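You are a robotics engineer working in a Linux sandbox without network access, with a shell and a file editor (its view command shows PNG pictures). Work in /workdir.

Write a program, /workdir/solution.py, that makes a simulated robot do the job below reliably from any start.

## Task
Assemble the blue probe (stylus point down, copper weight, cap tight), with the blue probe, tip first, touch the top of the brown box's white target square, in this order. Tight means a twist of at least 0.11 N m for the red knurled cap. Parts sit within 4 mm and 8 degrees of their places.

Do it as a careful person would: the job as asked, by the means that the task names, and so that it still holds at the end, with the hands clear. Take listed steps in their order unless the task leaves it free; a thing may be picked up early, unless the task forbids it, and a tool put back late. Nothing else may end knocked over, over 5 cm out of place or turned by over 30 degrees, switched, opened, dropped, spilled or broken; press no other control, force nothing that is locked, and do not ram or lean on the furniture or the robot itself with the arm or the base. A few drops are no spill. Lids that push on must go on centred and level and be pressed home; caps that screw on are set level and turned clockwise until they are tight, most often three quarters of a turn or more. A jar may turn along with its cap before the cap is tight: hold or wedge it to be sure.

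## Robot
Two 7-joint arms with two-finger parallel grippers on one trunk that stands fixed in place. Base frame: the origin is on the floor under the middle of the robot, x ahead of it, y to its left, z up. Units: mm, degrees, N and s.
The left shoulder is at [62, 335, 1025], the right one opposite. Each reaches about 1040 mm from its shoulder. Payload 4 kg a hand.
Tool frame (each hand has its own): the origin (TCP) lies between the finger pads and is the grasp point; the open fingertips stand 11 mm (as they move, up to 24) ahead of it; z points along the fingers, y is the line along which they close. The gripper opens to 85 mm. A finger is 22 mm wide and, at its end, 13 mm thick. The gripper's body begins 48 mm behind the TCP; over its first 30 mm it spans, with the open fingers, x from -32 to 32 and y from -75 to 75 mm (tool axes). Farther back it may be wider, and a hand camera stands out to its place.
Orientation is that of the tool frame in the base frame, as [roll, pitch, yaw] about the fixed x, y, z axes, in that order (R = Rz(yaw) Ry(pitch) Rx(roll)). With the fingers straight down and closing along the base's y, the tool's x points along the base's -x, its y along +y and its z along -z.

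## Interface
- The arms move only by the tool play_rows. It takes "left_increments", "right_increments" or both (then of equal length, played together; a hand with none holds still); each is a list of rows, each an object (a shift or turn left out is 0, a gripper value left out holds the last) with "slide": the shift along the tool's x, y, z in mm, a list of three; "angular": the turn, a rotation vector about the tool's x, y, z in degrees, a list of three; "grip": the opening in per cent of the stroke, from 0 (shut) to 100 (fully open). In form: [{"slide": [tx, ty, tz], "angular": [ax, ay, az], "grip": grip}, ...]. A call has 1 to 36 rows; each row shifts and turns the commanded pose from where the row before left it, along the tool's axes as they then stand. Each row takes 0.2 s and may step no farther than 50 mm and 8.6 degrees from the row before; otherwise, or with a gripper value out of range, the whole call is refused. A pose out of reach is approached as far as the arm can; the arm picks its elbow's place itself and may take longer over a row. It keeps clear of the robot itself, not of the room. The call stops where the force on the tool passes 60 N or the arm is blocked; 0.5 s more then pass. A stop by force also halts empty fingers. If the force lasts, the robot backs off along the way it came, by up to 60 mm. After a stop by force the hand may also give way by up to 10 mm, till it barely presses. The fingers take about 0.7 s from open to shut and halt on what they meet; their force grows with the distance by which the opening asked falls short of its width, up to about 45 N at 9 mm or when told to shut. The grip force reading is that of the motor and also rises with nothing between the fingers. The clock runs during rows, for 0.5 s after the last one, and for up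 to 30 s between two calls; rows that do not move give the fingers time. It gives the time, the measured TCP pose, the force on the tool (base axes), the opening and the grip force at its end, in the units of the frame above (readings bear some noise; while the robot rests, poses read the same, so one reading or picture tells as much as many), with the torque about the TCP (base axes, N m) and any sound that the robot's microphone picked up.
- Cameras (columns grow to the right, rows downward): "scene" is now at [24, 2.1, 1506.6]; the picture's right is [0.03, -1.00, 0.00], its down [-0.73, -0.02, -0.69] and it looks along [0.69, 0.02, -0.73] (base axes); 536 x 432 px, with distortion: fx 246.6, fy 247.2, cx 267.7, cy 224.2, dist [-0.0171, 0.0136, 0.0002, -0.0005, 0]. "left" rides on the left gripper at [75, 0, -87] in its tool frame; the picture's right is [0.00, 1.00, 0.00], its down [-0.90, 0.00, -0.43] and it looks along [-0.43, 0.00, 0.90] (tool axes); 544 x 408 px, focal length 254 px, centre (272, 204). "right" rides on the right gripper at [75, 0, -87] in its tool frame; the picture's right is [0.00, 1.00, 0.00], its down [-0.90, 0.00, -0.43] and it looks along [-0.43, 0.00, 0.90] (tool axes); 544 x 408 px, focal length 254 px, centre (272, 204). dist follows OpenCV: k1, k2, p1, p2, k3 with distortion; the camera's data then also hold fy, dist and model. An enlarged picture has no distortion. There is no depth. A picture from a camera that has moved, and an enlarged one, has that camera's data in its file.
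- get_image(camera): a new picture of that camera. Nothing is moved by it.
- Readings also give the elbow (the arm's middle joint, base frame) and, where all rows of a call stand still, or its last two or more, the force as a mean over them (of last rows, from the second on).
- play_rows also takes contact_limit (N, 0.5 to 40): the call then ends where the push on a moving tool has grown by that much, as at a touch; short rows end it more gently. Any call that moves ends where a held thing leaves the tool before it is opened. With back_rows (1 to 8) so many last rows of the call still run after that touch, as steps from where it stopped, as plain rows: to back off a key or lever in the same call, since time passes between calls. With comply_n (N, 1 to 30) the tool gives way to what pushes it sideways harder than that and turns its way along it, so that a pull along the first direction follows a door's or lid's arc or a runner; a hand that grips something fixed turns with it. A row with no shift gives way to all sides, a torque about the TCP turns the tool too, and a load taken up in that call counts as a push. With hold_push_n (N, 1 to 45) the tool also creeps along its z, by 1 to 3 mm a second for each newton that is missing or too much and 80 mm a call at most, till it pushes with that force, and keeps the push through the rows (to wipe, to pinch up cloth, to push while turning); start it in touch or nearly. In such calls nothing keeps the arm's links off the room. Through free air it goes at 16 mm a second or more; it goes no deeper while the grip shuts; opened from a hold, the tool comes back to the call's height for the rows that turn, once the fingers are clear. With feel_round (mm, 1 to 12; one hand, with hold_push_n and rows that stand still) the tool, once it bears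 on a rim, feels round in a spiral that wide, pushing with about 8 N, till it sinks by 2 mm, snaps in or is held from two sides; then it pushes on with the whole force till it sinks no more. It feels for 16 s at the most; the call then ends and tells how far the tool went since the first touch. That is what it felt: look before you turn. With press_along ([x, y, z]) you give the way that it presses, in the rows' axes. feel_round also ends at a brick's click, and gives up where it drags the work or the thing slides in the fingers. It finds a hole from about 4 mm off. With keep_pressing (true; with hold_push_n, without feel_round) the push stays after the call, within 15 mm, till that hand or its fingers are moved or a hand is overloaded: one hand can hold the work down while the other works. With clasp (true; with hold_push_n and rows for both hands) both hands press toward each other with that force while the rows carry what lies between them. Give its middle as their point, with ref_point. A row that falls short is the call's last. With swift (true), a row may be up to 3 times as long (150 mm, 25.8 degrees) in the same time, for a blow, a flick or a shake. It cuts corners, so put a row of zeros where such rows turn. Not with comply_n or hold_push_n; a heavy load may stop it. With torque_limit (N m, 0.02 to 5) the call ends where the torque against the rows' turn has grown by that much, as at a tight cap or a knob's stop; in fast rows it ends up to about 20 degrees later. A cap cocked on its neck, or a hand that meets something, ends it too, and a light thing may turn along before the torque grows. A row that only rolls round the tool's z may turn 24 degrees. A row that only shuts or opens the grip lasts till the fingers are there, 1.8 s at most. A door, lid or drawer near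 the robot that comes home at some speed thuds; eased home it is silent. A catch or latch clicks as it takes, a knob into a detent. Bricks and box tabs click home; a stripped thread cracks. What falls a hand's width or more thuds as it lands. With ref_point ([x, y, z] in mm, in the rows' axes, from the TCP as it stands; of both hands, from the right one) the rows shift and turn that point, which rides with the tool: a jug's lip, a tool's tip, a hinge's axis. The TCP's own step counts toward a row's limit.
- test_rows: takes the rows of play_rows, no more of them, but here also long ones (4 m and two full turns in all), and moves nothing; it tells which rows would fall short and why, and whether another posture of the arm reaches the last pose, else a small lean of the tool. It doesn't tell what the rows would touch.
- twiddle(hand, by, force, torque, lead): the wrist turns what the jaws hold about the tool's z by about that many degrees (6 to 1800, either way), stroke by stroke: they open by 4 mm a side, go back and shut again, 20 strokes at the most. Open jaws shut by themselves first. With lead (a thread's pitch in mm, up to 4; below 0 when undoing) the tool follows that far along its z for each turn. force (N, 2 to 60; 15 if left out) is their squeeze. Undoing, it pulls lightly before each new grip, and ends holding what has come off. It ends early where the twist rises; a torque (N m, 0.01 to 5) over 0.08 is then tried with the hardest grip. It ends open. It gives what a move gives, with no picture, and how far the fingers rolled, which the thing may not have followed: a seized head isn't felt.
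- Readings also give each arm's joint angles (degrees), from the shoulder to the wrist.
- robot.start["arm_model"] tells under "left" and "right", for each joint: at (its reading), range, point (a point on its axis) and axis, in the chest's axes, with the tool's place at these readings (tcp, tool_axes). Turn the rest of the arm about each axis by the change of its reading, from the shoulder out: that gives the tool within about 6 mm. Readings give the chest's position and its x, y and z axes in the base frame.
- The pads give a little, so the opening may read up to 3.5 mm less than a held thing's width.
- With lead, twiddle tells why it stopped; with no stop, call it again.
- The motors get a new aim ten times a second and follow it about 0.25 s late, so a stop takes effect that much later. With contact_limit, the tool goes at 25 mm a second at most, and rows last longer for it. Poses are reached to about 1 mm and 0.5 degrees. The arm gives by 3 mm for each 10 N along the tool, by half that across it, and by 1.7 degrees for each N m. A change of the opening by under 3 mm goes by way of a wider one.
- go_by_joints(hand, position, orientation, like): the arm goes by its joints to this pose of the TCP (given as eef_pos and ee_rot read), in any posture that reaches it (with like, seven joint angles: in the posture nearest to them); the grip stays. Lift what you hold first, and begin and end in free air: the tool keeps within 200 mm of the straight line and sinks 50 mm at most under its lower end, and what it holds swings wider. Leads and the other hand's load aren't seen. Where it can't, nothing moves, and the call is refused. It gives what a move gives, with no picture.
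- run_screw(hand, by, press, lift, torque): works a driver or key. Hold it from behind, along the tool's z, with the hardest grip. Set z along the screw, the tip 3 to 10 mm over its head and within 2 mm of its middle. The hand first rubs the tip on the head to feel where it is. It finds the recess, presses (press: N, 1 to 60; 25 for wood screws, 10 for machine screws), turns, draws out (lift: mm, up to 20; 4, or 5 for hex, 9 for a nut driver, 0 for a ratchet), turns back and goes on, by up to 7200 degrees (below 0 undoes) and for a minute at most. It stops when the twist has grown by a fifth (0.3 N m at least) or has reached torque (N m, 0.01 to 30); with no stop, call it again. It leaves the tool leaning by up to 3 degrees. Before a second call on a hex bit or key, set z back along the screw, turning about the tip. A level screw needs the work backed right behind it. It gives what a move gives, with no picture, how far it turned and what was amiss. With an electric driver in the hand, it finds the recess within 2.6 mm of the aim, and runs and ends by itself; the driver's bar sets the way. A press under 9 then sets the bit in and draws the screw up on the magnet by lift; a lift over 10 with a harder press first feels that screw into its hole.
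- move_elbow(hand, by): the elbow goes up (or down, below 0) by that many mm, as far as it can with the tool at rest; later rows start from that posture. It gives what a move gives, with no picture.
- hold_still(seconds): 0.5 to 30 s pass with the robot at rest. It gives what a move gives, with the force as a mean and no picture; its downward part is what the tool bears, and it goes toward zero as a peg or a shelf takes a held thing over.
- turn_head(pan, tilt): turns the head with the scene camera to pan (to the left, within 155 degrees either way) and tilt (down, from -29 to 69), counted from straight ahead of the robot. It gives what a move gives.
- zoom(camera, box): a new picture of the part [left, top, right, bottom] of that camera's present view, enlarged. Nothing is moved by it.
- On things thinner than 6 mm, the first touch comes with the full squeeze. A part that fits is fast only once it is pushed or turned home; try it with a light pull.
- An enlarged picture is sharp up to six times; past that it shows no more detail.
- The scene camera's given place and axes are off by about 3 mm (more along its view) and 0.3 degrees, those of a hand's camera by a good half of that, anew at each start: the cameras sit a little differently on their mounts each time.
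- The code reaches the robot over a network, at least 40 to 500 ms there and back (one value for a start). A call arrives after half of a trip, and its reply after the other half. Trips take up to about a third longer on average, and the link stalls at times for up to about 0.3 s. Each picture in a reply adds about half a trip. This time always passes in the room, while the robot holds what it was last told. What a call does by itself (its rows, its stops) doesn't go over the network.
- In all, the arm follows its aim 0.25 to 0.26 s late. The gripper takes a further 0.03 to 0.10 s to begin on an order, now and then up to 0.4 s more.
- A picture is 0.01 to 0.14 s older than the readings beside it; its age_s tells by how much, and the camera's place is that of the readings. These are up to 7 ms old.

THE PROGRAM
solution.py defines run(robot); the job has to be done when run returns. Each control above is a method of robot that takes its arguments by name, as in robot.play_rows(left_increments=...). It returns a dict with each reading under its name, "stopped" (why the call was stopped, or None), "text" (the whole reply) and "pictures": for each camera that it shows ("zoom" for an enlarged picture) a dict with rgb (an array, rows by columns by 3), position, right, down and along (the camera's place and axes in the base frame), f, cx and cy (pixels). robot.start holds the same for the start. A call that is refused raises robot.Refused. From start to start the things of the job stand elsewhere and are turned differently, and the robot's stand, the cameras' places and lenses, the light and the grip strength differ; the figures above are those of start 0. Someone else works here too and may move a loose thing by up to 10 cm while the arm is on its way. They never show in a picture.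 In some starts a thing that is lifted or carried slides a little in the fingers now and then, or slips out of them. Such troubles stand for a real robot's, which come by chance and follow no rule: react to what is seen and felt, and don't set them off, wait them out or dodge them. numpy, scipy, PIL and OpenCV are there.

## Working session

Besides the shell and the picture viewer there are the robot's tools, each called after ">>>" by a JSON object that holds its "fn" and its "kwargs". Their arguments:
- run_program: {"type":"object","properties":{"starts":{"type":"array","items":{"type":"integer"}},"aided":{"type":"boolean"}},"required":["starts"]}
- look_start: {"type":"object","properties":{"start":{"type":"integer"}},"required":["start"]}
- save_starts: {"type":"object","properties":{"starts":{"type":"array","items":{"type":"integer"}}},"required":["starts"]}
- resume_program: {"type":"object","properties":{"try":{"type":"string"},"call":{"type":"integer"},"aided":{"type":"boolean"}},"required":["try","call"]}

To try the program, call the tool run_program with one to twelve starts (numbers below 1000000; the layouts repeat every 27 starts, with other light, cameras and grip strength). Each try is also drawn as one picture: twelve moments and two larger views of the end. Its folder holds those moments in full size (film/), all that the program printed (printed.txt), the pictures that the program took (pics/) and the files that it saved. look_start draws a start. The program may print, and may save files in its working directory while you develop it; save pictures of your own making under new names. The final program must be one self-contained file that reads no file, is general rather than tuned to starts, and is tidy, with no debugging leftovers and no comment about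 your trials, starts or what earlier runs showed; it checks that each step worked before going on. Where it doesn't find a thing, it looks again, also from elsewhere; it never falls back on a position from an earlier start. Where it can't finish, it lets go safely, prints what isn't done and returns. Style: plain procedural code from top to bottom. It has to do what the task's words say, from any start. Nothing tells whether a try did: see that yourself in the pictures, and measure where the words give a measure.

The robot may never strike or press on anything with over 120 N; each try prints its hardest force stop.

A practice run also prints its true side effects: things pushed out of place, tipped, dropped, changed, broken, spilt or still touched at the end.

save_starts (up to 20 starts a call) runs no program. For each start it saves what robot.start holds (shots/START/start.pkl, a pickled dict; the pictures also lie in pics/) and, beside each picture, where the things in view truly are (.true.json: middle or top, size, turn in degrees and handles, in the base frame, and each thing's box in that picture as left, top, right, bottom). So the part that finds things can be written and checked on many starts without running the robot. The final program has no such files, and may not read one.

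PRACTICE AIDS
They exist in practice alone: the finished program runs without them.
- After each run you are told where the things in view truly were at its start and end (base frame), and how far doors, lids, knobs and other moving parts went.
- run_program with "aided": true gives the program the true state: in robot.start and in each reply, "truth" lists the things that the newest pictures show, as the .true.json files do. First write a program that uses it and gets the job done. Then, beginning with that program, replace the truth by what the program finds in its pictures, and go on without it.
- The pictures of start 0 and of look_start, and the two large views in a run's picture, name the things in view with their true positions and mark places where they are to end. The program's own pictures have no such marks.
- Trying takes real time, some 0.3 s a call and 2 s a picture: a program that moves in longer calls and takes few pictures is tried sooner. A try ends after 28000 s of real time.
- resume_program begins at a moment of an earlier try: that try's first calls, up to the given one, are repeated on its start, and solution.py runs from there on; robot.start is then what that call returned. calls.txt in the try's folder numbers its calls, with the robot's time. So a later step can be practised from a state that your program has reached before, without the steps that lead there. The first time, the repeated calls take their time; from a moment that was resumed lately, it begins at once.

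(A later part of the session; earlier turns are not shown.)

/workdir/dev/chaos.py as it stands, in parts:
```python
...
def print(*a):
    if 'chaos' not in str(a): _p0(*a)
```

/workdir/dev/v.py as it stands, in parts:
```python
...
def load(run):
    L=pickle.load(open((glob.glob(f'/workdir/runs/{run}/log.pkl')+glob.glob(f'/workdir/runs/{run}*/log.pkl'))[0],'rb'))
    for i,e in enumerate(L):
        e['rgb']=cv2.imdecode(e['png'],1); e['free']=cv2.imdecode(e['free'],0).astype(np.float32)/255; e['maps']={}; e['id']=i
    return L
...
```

View /workdir/pics/v1.png

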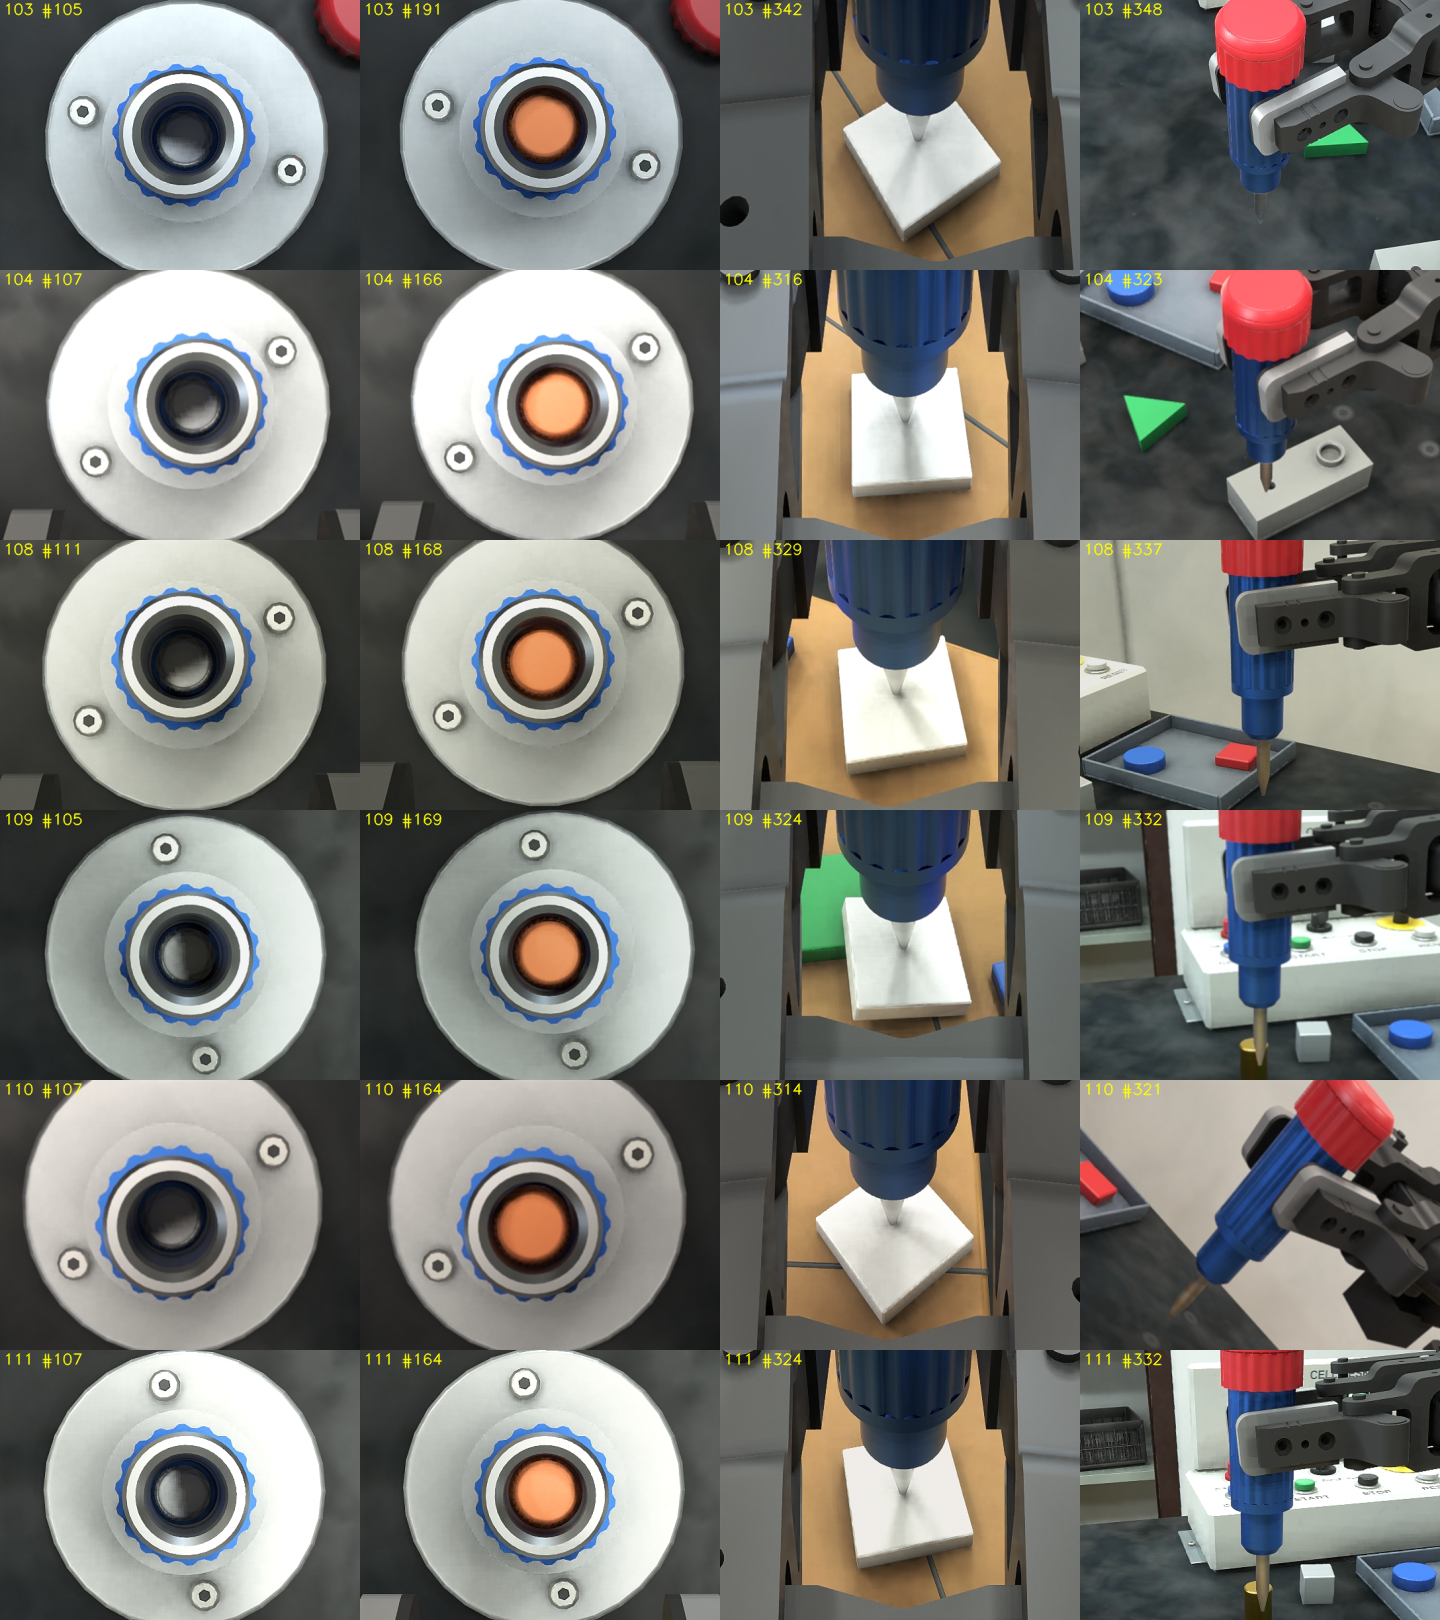

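View /workdir/pics/v2.png

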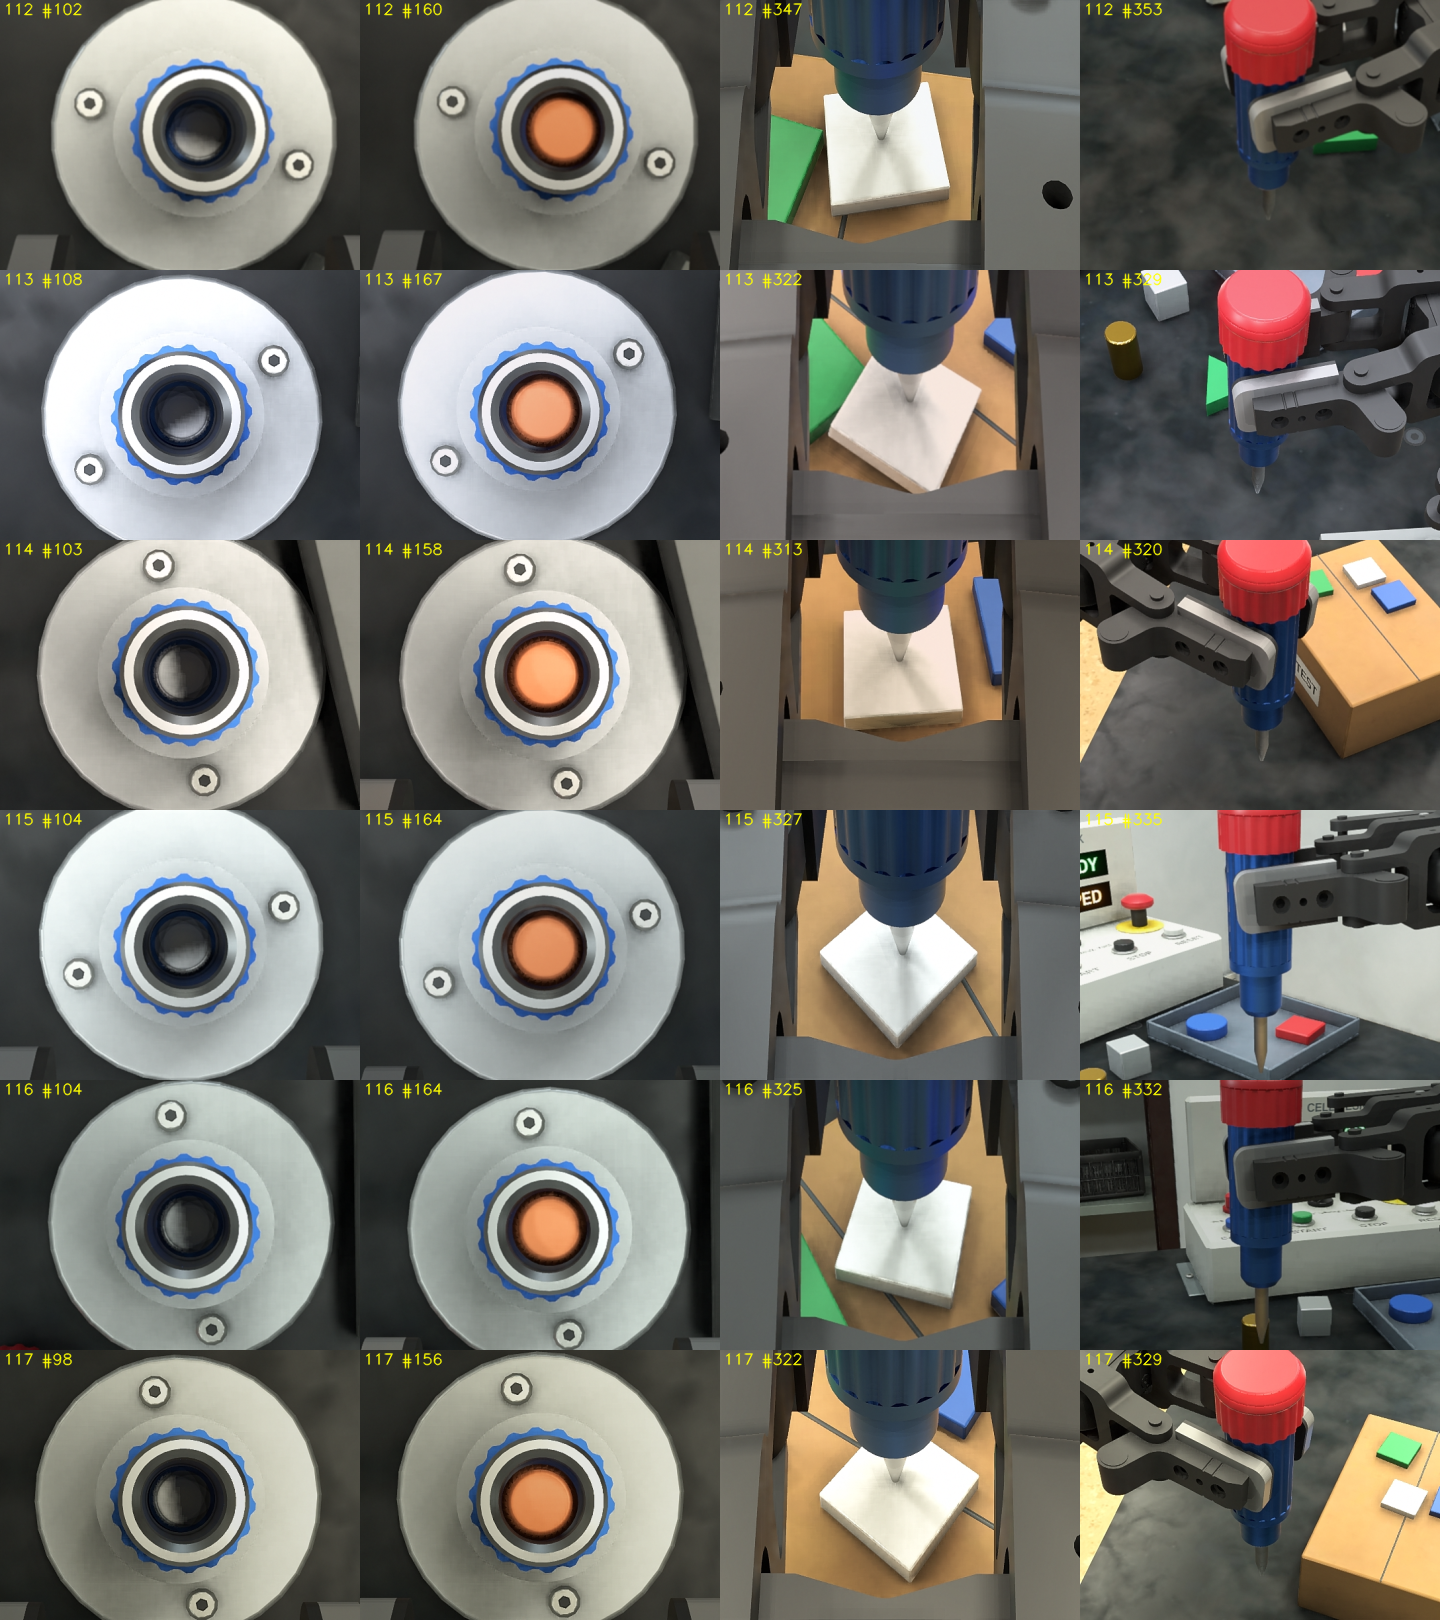

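>>> {"fn": "run_program", "kwargs": {"starts": [118,119,120,121,122,123,124,125,126,127,128,129], "aided": false}}

```text
start 118: the program ran to its end; ended at 761 s after 311 calls; force stops 0; side effects: none; picture: runs/029_start118/film.png
truly, at the start (base frame, mm): steel stylus middle [716.0, -51.0, 839.0], turned -12.0 degrees; copper weight middle [733.0, -132.0, 807.0], turned -21.0 degrees; red knurled cap middle [578.0, 23.0, 809.0], turned 72.0 degrees; blue probe middle [651.0, 71.0, 879.0], turned -45.0 degrees; white target square middle [521.0, 257.0, 866.0], turned 130.0 degrees; green target square middle [506.0, 244.0, 862.0], turned -63.0 degrees; blue target square middle [568.0, 242.0, 862.0], turned -55.0 degrees; brown test box middle [548.0, 222.0, 830.0], turned -54.0 degrees; grey stylus rack middle [742.0, -56.0, 818.0], turned -12.0 degrees
truly, at the end (base frame, mm): copper weight middle [650.0, 70.0, 894.0], turned 136.0 degrees; red knurled cap middle [650.0, 70.0, 916.0], turned 54.0 degrees; blue probe middle [650.0, 70.0, 879.0], turned -54.0 degrees; white target square middle [521.0, 256.0, 866.0], turned 130.0 degrees
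truly, parts that move: green start button slides from 0 (shut) to 4 (open) mm: -0 at the start, -0 to -0 on the way, -0 at the end; blue camera button slides from 0 (shut) to 4 (open) mm: -0 at the start, -0 to -0 on the way, -0 at the end
Done: the probe is assembled, has touched the white square and stands in its holder.

start 119: the program ran to its end; ended at 876 s after 350 calls; force stops 0; side effects: none; picture: runs/029_start119/film.png
truly, at the start (base frame, mm): steel stylus middle [572.0, 46.0, 839.0], turned -76.0 degrees; copper weight middle [585.0, -5.0, 844.0], turned -76.0 degrees; red knurled cap middle [611.0, 118.0, 809.0], turned -180.0 degrees; blue probe middle [660.0, 90.0, 879.0], turned -90.0 degrees; white target square middle [677.0, 345.0, 865.0], turned 167.0 degrees; green target square middle [659.0, 362.0, 862.0], turned -113.0 degrees; grey stylus rack middle [578.0, 20.0, 818.0], turned -76.0 degrees; blue target square middle [696.0, 313.0, 862.0], turned -106.0 degrees; brown test box middle [669.0, 316.0, 830.0], turned -105.0 degrees
truly, at the end (base frame, mm): steel stylus middle [660.0, 91.0, 845.0], turned -72.0 degrees; copper weight middle [660.0, 91.0, 894.0], turned 18.0 degrees; red knurled cap middle [660.0, 91.0, 916.0], turned 164.0 degrees; blue probe middle [660.0, 91.0, 879.0], turned -97.0 degrees; white target square middle [677.0, 345.0, 865.0], turned 167.0 degrees
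truly, parts that move: blue camera button slides from 0 (shut) to 4 (open) mm: -0 at the start, -0 to -0 on the way, -0 at the end
Setback: the left hand was stopped: stopped in row 1 (left hand): the held thing left the tool; the commanded pose is now the measured one
Done: the probe is assembled, has touched the white square and stands in its holder.

start 120: the program ran to its end; ended at 814 s after 327 calls; force stops 0; side effects: none; picture: runs/029_start120/film.png
truly, at the start (base frame, mm): steel stylus middle [558.0, 113.0, 839.0], turned -94.0 degrees; copper weight middle [554.0, 60.0, 844.0], turned -94.0 degrees; red knurled cap middle [631.0, -18.0, 809.0], turned 147.0 degrees; blue probe middle [660.0, 140.0, 879.0], turned -90.0 degrees; white target square middle [711.0, 260.0, 865.0], turned 157.0 degrees; grey stylus rack middle [556.0, 86.0, 818.0], turned -94.0 degrees; green target square middle [706.0, 290.0, 862.0], turned -66.0 degrees
truly, at the end (base frame, mm): steel stylus middle [660.0, 140.0, 845.0], turned -138.0 degrees; copper weight middle [661.0, 140.0, 894.0], turned -103.0 degrees; red knurled cap middle [660.0, 140.0, 916.0], turned 132.0 degrees; blue probe middle [660.0, 140.0, 879.0], turned -127.0 degrees; white target square middle [711.0, 260.0, 865.0], turned 157.0 degrees
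truly, parts that move: blue camera button slides from 0 (shut) to 4 (open) mm: -0 at the start, -0 to -0 on the way, -0 at the end; black direction switch turns from 0 (shut) to 90 (open) degrees: 90 at the start, 90 to 90 on the way, 90 at the end; red power switch turns from 0 (shut) to 90 (open) degrees: 90 at the start, 90 to 90 on the way, 90 at the end
Done: the probe is assembled, has touched the white square and stands in its holder.

start 121: the program ran to its end; ended at 859 s after 310 calls; force stops 0; side effects: none; picture: runs/029_start121/film.png
truly, at the start (base frame, mm): steel stylus middle [508.0, -13.0, 839.0], turned -64.0 degrees; copper weight middle [537.0, -78.0, 844.0], turned -55.0 degrees; red knurled cap middle [647.0, -70.0, 809.0], turned 160.0 degrees; blue probe middle [610.0, -10.0, 879.0], turned -90.0 degrees; white target square middle [683.0, 144.0, 865.0], turned 37.0 degrees; green target square middle [641.0, 158.0, 862.0], turned -100.0 degrees; grey stylus rack middle [520.0, -37.0, 818.0], turned -64.0 degrees; blue target square middle [689.0, 118.0, 862.0], turned -93.0 degrees; brown test box middle [662.0, 115.0, 830.0], turned -92.0 degrees
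truly, at the end (base frame, mm): steel stylus middle [610.0, -10.0, 845.0], turned -119.0 degrees; copper weight middle [610.0, -9.0, 894.0], turned -67.0 degrees; red knurled cap middle [610.0, -9.0, 916.0], turned 95.0 degrees; blue probe middle [610.0, -9.0, 879.0], turned -96.0 degrees; white target square middle [683.0, 144.0, 865.0], turned 37.0 degrees
truly, parts that move: blue camera button slides from 0 (shut) to 4 (open) mm: -0 at the start, -0 to -0 on the way, -0 at the end; red power switch turns from 0 (shut) to 90 (open) degrees: 90 at the start, 90 to 90 on the way, 90 at the end
Done: the probe is assembled, has touched the white square and stands in its holder.

start 122: the program ran to its end; ended at 780 s after 323 calls; force stops 0; side effects: none; picture: runs/029_start122/film.png
truly, at the start (base frame, mm): steel stylus middle [696.0, -2.0, 839.0], turned -136.0 degrees; copper weight middle [682.0, -37.0, 844.0], turned -44.0 degrees; red knurled cap middle [566.0, -4.0, 809.0], turned -126.0 degrees; blue probe middle [636.0, 57.0, 879.0], turned -135.0 degrees; white target square middle [682.0, 161.0, 862.0], turned -124.0 degrees; green target square middle [734.0, 219.0, 862.0], turned -139.0 degrees; blue target square middle [746.0, 158.0, 862.0], turned -132.0 degrees; brown test box middle [723.0, 173.0, 830.0], turned -131.0 degrees
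truly, at the end (base frame, mm): red knurled cap middle [636.0, 56.0, 916.0], turned -142.0 degrees; blue probe middle [636.0, 56.0, 879.0], turned -142.0 degrees; white target square middle [682.0, 161.0, 862.0], turned -124.0 degrees
truly, parts that move: blue camera button slides from 0 (shut) to 4 (open) mm: -0 at the start, -0 to -0 on the way, -0 at the end; green start button slides from 0 (shut) to 4 (open) mm: -0 at the start, -0 to -0 on the way, -0 at the end; white reset button slides from 0 (shut) to 4 (open) mm: -0 at the start, -0 to -0 on the way, -0 at the end; red emergency stop slides from 0 (shut) to 7 (open) mm: 0 at the start, 0 to 0 on the way, 0 at the end
Done: the probe is assembled, has touched the white square and stands in its holder.

start 123: the program ran to its end; ended at 740 s after 306 calls; force stops 0; side effects: none; picture: runs/029_start123/film.png
truly, at the start (base frame, mm): steel stylus middle [472.0, 121.0, 839.0], turned -123.0 degrees; copper weight middle [443.0, 77.0, 844.0], turned -123.0 degrees; red knurled cap middle [556.0, -66.0, 809.0], turned -133.0 degrees; blue probe middle [566.0, 57.0, 879.0], turned -135.0 degrees; white target square middle [686.0, 109.0, 862.0], turned 163.0 degrees; red test square middle [499.0, -293.0, 809.0], turned -37.0 degrees; green test triangle middle [611.0, -134.0, 807.0], turned -25.0 degrees; grey sample tray middle [548.0, -300.0, 810.0], turned -45.0 degrees; grey stylus rack middle [457.0, 98.0, 818.0], turned -123.0 degrees; blue test disc middle [598.0, -307.0, 810.0], turned -45.0 degrees; brass test cylinder middle [693.0, -155.0, 820.0], turned -45.0 degrees; aluminium gauge cube middle [672.0, -233.0, 815.0], turned -57.0 degrees; black stop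 button middle [686.0, -389.0, 877.0], slid to -0.0 (shut 0.0, open 4.0); green start button middle [739.0, -336.0, 877.0], slid to -0.0 (shut 0.0, open 4.0); white reset button middle [633.0, -442.0, 877.0], slid to -0.0 (shut 0.0, open 4.0); blue camera button middle [792.0, -283.0, 877.0], slid to -0.0 (shut 0.0, open 4.0)
truly, at the end (base frame, mm): steel stylus middle [566.0, 57.0, 845.0], turned -92.0 degrees; copper weight middle [566.0, 57.0, 894.0], turned -72.0 degrees; red knurled cap middle [566.0, 57.0, 916.0], turned -73.0 degrees; blue probe middle [566.0, 57.0, 879.0], turned -137.0 degrees; white target square middle [686.0, 109.0, 862.0], turned 163.0 degrees
truly, parts that move: black stop button slides from 0 (shut) to 4 (open) mm: -0 at the start, -0 to -0 on the way, -0 at the end; green start button slides from 0 (shut) to 4 (open) mm: -0 at the start, -0 to -0 on the way, -0 at the end; white reset button slides from 0 (shut) to 4 (open) mm: -0 at the start, -0 to -0 on the way, -0 at the end; blue camera button slides from 0 (shut) to 4 (open) mm: -0 at the start, -0 to -0 on the way, -0 at the end
Done: the probe is assembled, has touched the white square and stands in its holder.

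start 124: the program ran to its end; ended at 780 s after 307 calls; force stops 0; side effects: none; picture: runs/029_start124/film.png
truly, at the start (base frame, mm): steel stylus middle [586.0, -41.0, 839.0], turned -73.0 degrees; copper weight middle [601.0, -92.0, 844.0], turned -73.0 degrees; red knurled cap middle [508.0, -27.0, 809.0], turned 122.0 degrees; blue probe middle [560.0, 40.0, 879.0], turned -90.0 degrees; white target square middle [601.0, 217.0, 862.0], turned -119.0 degrees; blue target square middle [607.0, 249.0, 862.0], turned -114.0 degrees; green target square middle [577.0, 303.0, 862.0], turned -122.0 degrees; brown test box middle [580.0, 256.0, 830.0], turned -114.0 degrees; grey stylus rack middle [593.0, -67.0, 818.0], turned -73.0 degrees
truly, at the end (base frame, mm): steel stylus middle [561.0, 39.0, 845.0], turned -51.0 degrees; copper weight middle [561.0, 40.0, 894.0], turned -35.0 degrees; red knurled cap middle [561.0, 40.0, 916.0], turned 163.0 degrees; blue probe middle [561.0, 40.0, 879.0], turned -103.0 degrees; white target square middle [601.0, 217.0, 862.0], turned -119.0 degrees
truly, parts that move: blue camera button slides from 0 (shut) to 4 (open) mm: -0 at the start, -0 to -0 on the way, -0 at the end; green start button slides from 0 (shut) to 4 (open) mm: -0 at the start, -0 to -0 on the way, -0 at the end; black stop button slides from 0 (shut) to 4 (open) mm: -0 at the start, -0 to -0 on the way, -0 at the end
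Done: the probe is assembled, has touched the white square and stands in its holder.

start 125: the program ran to its end; ended at 673 s after 312 calls; force stops 0; side effects: none; picture: runs/029_start125/film.png
truly, at the start (base frame, mm): steel stylus middle [584.0, -98.0, 839.0], turned -142.0 degrees; copper weight middle [542.0, -131.0, 844.0], turned -142.0 degrees; red knurled cap middle [588.0, 144.0, 809.0], turned -9.0 degrees; blue probe middle [566.0, -14.0, 879.0], turned -135.0 degrees; white target square middle [756.0, 62.0, 862.0], turned -158.0 degrees; red test square middle [499.0, -364.0, 809.0], turned -37.0 degrees; grey stylus rack middle [563.0, -115.0, 818.0], turned -142.0 degrees; green test triangle middle [611.0, -205.0, 807.0], turned -25.0 degrees; grey sample tray middle [548.0, -371.0, 810.0], turned -45.0 degrees; blue test disc middle [598.0, -378.0, 810.0], turned -45.0 degrees; blue target square middle [734.0, 33.0, 862.0], turned -159.0 degrees; green target square middle [752.0, 93.0, 862.0], turned -167.0 degrees; aluminium gauge cube middle [672.0, -304.0, 815.0], turned -57.0 degrees; brass test cylinder middle [693.0, -226.0, 820.0], turned -45.0 degrees; brown test box middle [721.0, 57.0, 830.0], turned -158.0 degrees; white reset button middle [633.0, -512.0, 877.0], slid to -0.0 (shut 0.0, open 4.0)
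truly, at the end (base frame, mm): steel stylus middle [567.0, -14.0, 845.0], turned -127.0 degrees; copper weight middle [567.0, -14.0, 894.0], turned -132.0 degrees; red knurled cap middle [566.0, -14.0, 916.0], turned -58.0 degrees; blue probe middle [566.0, -14.0, 879.0], turned -135.0 degrees; white target square middle [756.0, 62.0, 862.0], turned -158.0 degrees
truly, parts that move: white reset button slides from 0 (shut) to 4 (open) mm: -0 at the start, -0 to -0 on the way, -0 at the end; blue camera button slides from 0 (shut) to 4 (open) mm: -0 at the start, -0 to -0 on the way, -0 at the end; green start button slides from 0 (shut) to 4 (open) mm: -0 at the start, -0 to -0 on the way, -0 at the end; red power switch turns from 0 (shut) to 90 (open) degrees: 90 at the start, 90 to 90 on the way, 90 at the end
Done: the probe is assembled, has touched the white square and stands in its holder.

start 126: the program ran to its end; ended at 742 s after 307 calls; force stops 0; side effects: none; picture: runs/029_start126/film.png
truly, at the start (base frame, mm): steel stylus middle [603.0, -197.0, 839.0], turned -118.0 degrees; copper weight middle [578.0, -244.0, 844.0], turned -118.0 degrees; red knurled cap middle [544.0, -127.0, 809.0], turned 40.0 degrees; blue probe middle [560.0, -60.0, 879.0], turned -90.0 degrees; white target square middle [535.0, 117.0, 865.0], turned -11.0 degrees; green target square middle [510.0, 137.0, 862.0], turned -80.0 degrees; blue target square middle [568.0, 117.0, 862.0], turned -72.0 degrees; brown test box middle [544.0, 105.0, 830.0], turned -72.0 degrees; grey stylus rack middle [590.0, -221.0, 818.0], turned -118.0 degrees
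truly, at the end (base frame, mm): steel stylus middle [560.0, -60.0, 845.0], turned -89.0 degrees; copper weight middle [560.0, -61.0, 894.0], turned -149.0 degrees; red knurled cap middle [560.0, -60.0, 916.0], turned 10.0 degrees; blue probe middle [560.0, -60.0, 879.0], turned -103.0 degrees; white target square middle [534.0, 117.0, 865.0], turned -11.0 degrees
truly, parts that move: blue camera button slides from 0 (shut) to 4 (open) mm: -0 at the start, -0 to -0 on the way, -0 at the end; green start button slides from 0 (shut) to 4 (open) mm: -0 at the start, -0 to -0 on the way, -0 at the end; black stop button slides from 0 (shut) to 4 (open) mm: -0 at the start, -0 to -0 on the way, -0 at the end; white reset button slides from 0 (shut) to 4 (open) mm: -0 at the start, -0 to -0 on the way, -0 at the end
Done: the probe is assembled, has touched the white square and stands in its holder.

start 127: the program ran to its end; ended at 671 s after 304 calls; force stops 0; side effects: none; picture: runs/029_start127/film.png
truly, at the start (base frame, mm): steel stylus middle [619.0, -20.0, 839.0], turned -134.0 degrees; copper weight middle [582.0, -58.0, 844.0], turned -134.0 degrees; red knurled cap middle [443.0, -32.0, 809.0], turned -116.0 degrees; blue probe middle [566.0, 57.0, 879.0], turned -135.0 degrees; white target square middle [645.0, 213.0, 862.0], turned 116.0 degrees; red test square middle [499.0, -293.0, 809.0], turned -37.0 degrees; grey sample tray middle [548.0, -300.0, 810.0], turned -45.0 degrees; green test triangle middle [611.0, -134.0, 807.0], turned -25.0 degrees; blue test disc middle [598.0, -307.0, 810.0], turned -45.0 degrees; grey stylus rack middle [600.0, -40.0, 818.0], turned -134.0 degrees; aluminium gauge cube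 middle [672.0, -233.0, 815.0], turned -57.0 degrees; white reset button middle [633.0, -442.0, 877.0], slid to -0.0 (shut 0.0, open 4.0); black stop button middle [686.0, -389.0, 877.0], slid to -0.0 (shut 0.0, open 4.0); brass test cylinder middle [693.0, -155.0, 820.0], turned -45.0 degrees; green start button middle [739.0, -336.0, 877.0], slid to -0.0 (shut 0.0, open 4.0); red emergency stop middle [677.0, -485.0, 895.0], slid to 0.0 (shut 0.0, open 7.0)
truly, at the end (base frame, mm): red knurled cap middle [565.0, 58.0, 916.0], turned -106.0 degrees; blue probe middle [565.0, 58.0, 879.0], turned -136.0 degrees; white target square middle [645.0, 213.0, 862.0], turned 116.0 degrees
truly, parts that move: white reset button slides from 0 (shut) to 4 (open) mm: -0 at the start, -0 to -0 on the way, -0 at the end; black stop button slides from 0 (shut) to 4 (open) mm: -0 at the start, -0 to -0 on the way, -0 at the end; green start button slides from 0 (shut) to 4 (open) mm: -0 at the start, -0 to -0 on the way, -0 at the end; red emergency stop slides from 0 (shut) to 7 (open) mm: 0 at the start, 0 to 0 on the way, 0 at the end; blue camera button slides from 0 (shut) to 4 (open) mm: -0 at the start, -0 to -0 on the way, -0 at the end
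Done: the probe is assembled, has touched the white square and stands in its holder.

start 128: the program ran to its end; ended at 654 s after 301 calls; force stops 0; side effects: none; picture: runs/029_start128/film.png
truly, at the start (base frame, mm): steel stylus middle [495.0, 82.0, 839.0], turned -90.0 degrees; copper weight middle [507.0, 43.0, 844.0], turned 173.0 degrees; red knurled cap middle [596.0, -11.0, 809.0], turned 89.0 degrees; blue probe middle [560.0, 140.0, 879.0], turned -90.0 degrees; white target square middle [536.0, 268.0, 865.0], turned -136.0 degrees; grey stylus rack middle [495.0, 55.0, 818.0], turned -90.0 degrees; green test triangle middle [727.0, 37.0, 807.0], turned 20.0 degrees; green target square middle [513.0, 315.0, 862.0], turned -96.0 degrees; red test square middle [760.0, -155.0, 809.0], turned 8.0 degrees; blue target square middle [564.0, 279.0, 862.0], turned -89.0 degrees; brown test box middle [537.0, 274.0, 830.0], turned -88.0 degrees
truly, at the end (base frame, mm): steel stylus middle [560.0, 141.0, 845.0], turned -53.0 degrees; copper weight middle [560.0, 141.0, 894.0], turned -152.0 degrees; red knurled cap middle [560.0, 141.0, 916.0], turned 122.0 degrees; blue probe middle [560.0, 141.0, 879.0], turned -88.0 degrees; white target square middle [536.0, 268.0, 865.0], turned -136.0 degrees
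truly, parts that move: blue camera button slides from 0 (shut) to 4 (open) mm: -0 at the start, -0 to -0 on the way, -0 at the end; green start button slides from 0 (shut) to 4 (open) mm: -0 at the start, -0 to -0 on the way, -0 at the end
Done: the probe is assembled, has touched the white square and stands in its holder.

start 129: the program ran to its end; ended at 693 s after 312 calls; force stops 0; side effects: none; picture: runs/029_start129/film.png
truly, at the start (base frame, mm): steel stylus middle [568.0, 50.0, 839.0], turned -144.0 degrees; copper weight middle [541.0, 27.0, 844.0], turned -153.0 degrees; red knurled cap middle [630.0, 137.0, 809.0], turned -22.0 degrees; blue probe middle [636.0, -14.0, 879.0], turned -135.0 degrees; white target square middle [829.0, 37.0, 862.0], turned -12.0 degrees; grey stylus rack middle [546.0, 34.0, 818.0], turned -144.0 degrees; red test square middle [569.0, -364.0, 809.0], turned -37.0 degrees; green test triangle middle [682.0, -205.0, 807.0], turned -25.0 degrees; grey sample tray middle [619.0, -371.0, 810.0], turned -45.0 degrees
truly, at the end (base frame, mm): steel stylus middle [637.0, -14.0, 845.0], turned -144.0 degrees; copper weight middle [637.0, -14.0, 894.0], turned -144.0 degrees; red knurled cap middle [637.0, -14.0, 916.0], turned -40.0 degrees; blue probe middle [637.0, -14.0, 879.0], turned -145.0 degrees; white target square middle [829.0, 37.0, 862.0], turned -12.0 degrees
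truly, parts that move: blue camera button slides from 0 (shut) to 4 (open) mm: -0 at the start, -0 to -0 on the way, -0 at the end; black stop button slides from 0 (shut) to 4 (open) mm: -0 at the start, -0 to -0 on the way, -0 at the end; red power switch turns from 0 (shut) to 90 (open) degrees: 90 at the start, 90 to 90 on the way, 90 at the end; green start button slides from 0 (shut) to 4 (open) mm: -0 at the start, -0 to -0 on the way, -0 at the end
Done: the probe is assembled, has touched the white square and stands in its holder.
```

```bash
cd /workdir; python dev/verify.py '029_*' 0 12 | tr '\n' ';'; python - <<'EOF'
import cv2,numpy as np,glob,json,re
a=cv2.imread('/workdir/pics/a.png'); h=a.shape[0]//2
cv2.imwrite('/workdir/pics/v1.png',cv2.resize(np.hstack([a[:h],a[h:]]),None,fx=0.5,fy=0.5,interpolation=cv2.INTER_AREA))
for d in ('028_start103','028_start112','029_start119'):
    F=sorted(glob.glob(f'/workdir/runs/{d}/pics/*_zoom.json'))
    print('\n',d,' '.join(f"{f.split('/')[-1][:3]}{'s' if json.load(open(f))['position'][2]>1300 else ''}" for f in F[10:48]))
EOF
```

```text
029_start118 twiddles 2 mouth pics 4;029_start119 twiddles 2 mouth pics 5;029_start120 twiddles 2 mouth pics 4;029_start121 twiddles 2 mouth pics 4;029_start122 twiddles 2 mouth pics 4;029_start123 twiddles 2 mouth pics 4;029_start124 twiddles 2 mouth pics 4;029_start125 twiddles 2 mouth pics 4;029_start126 twiddles 2 mouth pics 4;029_start127 twiddles 2 mouth pics 4;029_start128 twiddles 2 mouth pics 4;029_start129 twiddles 2 mouth pics 4;
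 028_start103 054s 059 064 071 084 086 105 109 112s 113s 114s 120 125 132 139 142s 143s 149 153 160 172 174 191 194s 195s 196s 202 206 213 224 226 244 248 252s 253s 282 286 289s

 028_start112 053s 058 063 070 083 085 102 105 109s 110s 111s 117 121 128 140 142 160 163s 164s 165s 170 174 181 184s 185s 191 199 203 210 226 228 247 251 255s 256s 286 290 293s

 029_start119 054s 059 064 072 085 087 105 108 111s 112s 113s 119 126 136 150 156s 157s 161 166 173 187 190 210 213s 214s 215s 221 225 232 246 248 266 270 274s 275s 304 309 312s
```

View /workdir/pics/v1.png

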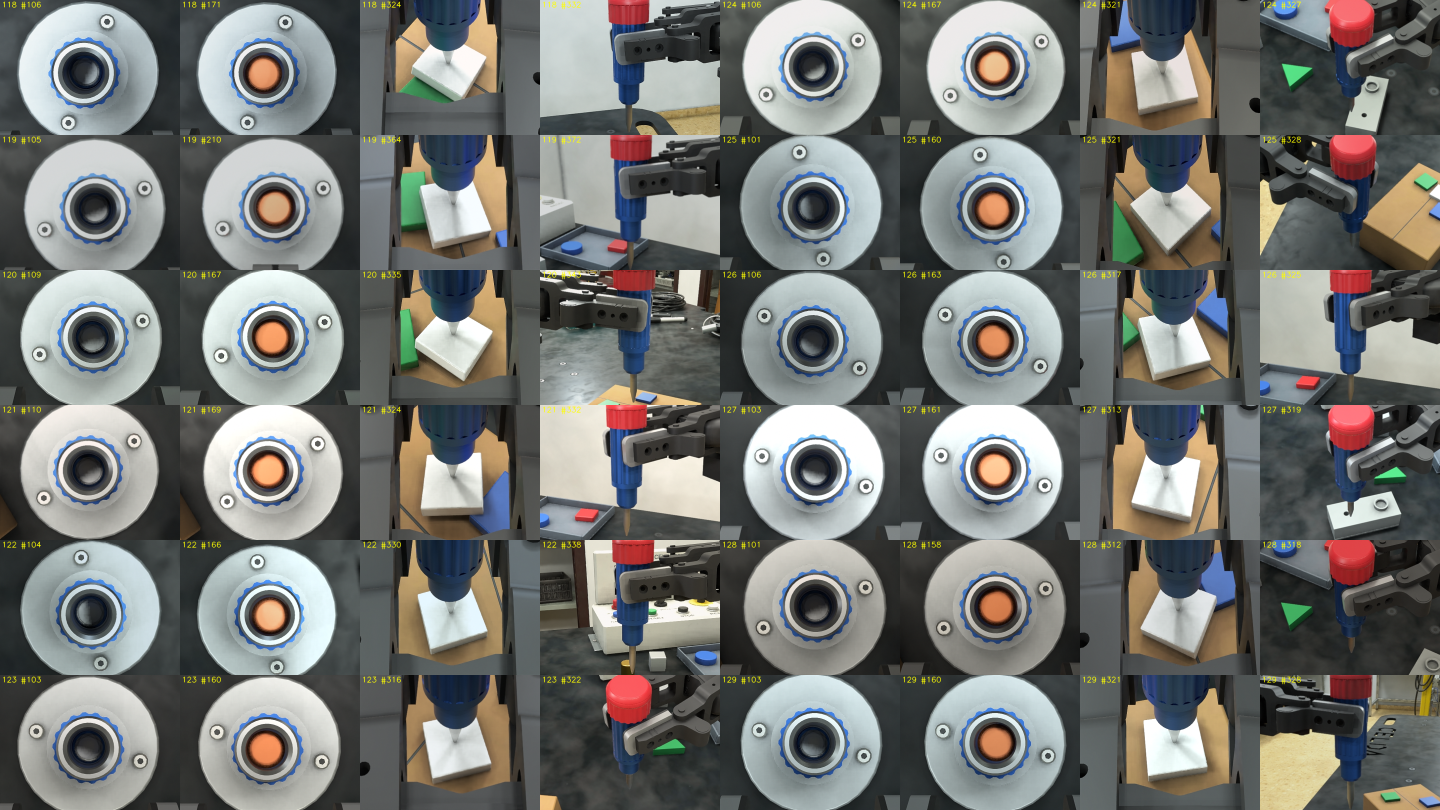

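```bash
cd /workdir; python - <<'EOF'
import cv2,numpy as np
R=[]
for d,ids in (('028_start103',(113,132,143,160)),('028_start112',(164,181,185,210)),('029_start119',(112,136,157,166))):
    row=[]
    for i in ids:
        im=cv2.resize(cv2.imread(f'/workdir/runs/{d}/pics/{i:03d}_zoom.png'),(360,280),interpolation=cv2.INTER_AREA)
        cv2.putText(im,f'{d[-3:]} #{i}',(3,14),0,0.5,(0,255,255),1,cv2.LINE_AA); row.append(im)
    R.append(np.hstack(row))
cv2.imwrite('/workdir/pics/v2.png',np.vstack(R))
EOF
```

```text
(no output)
```

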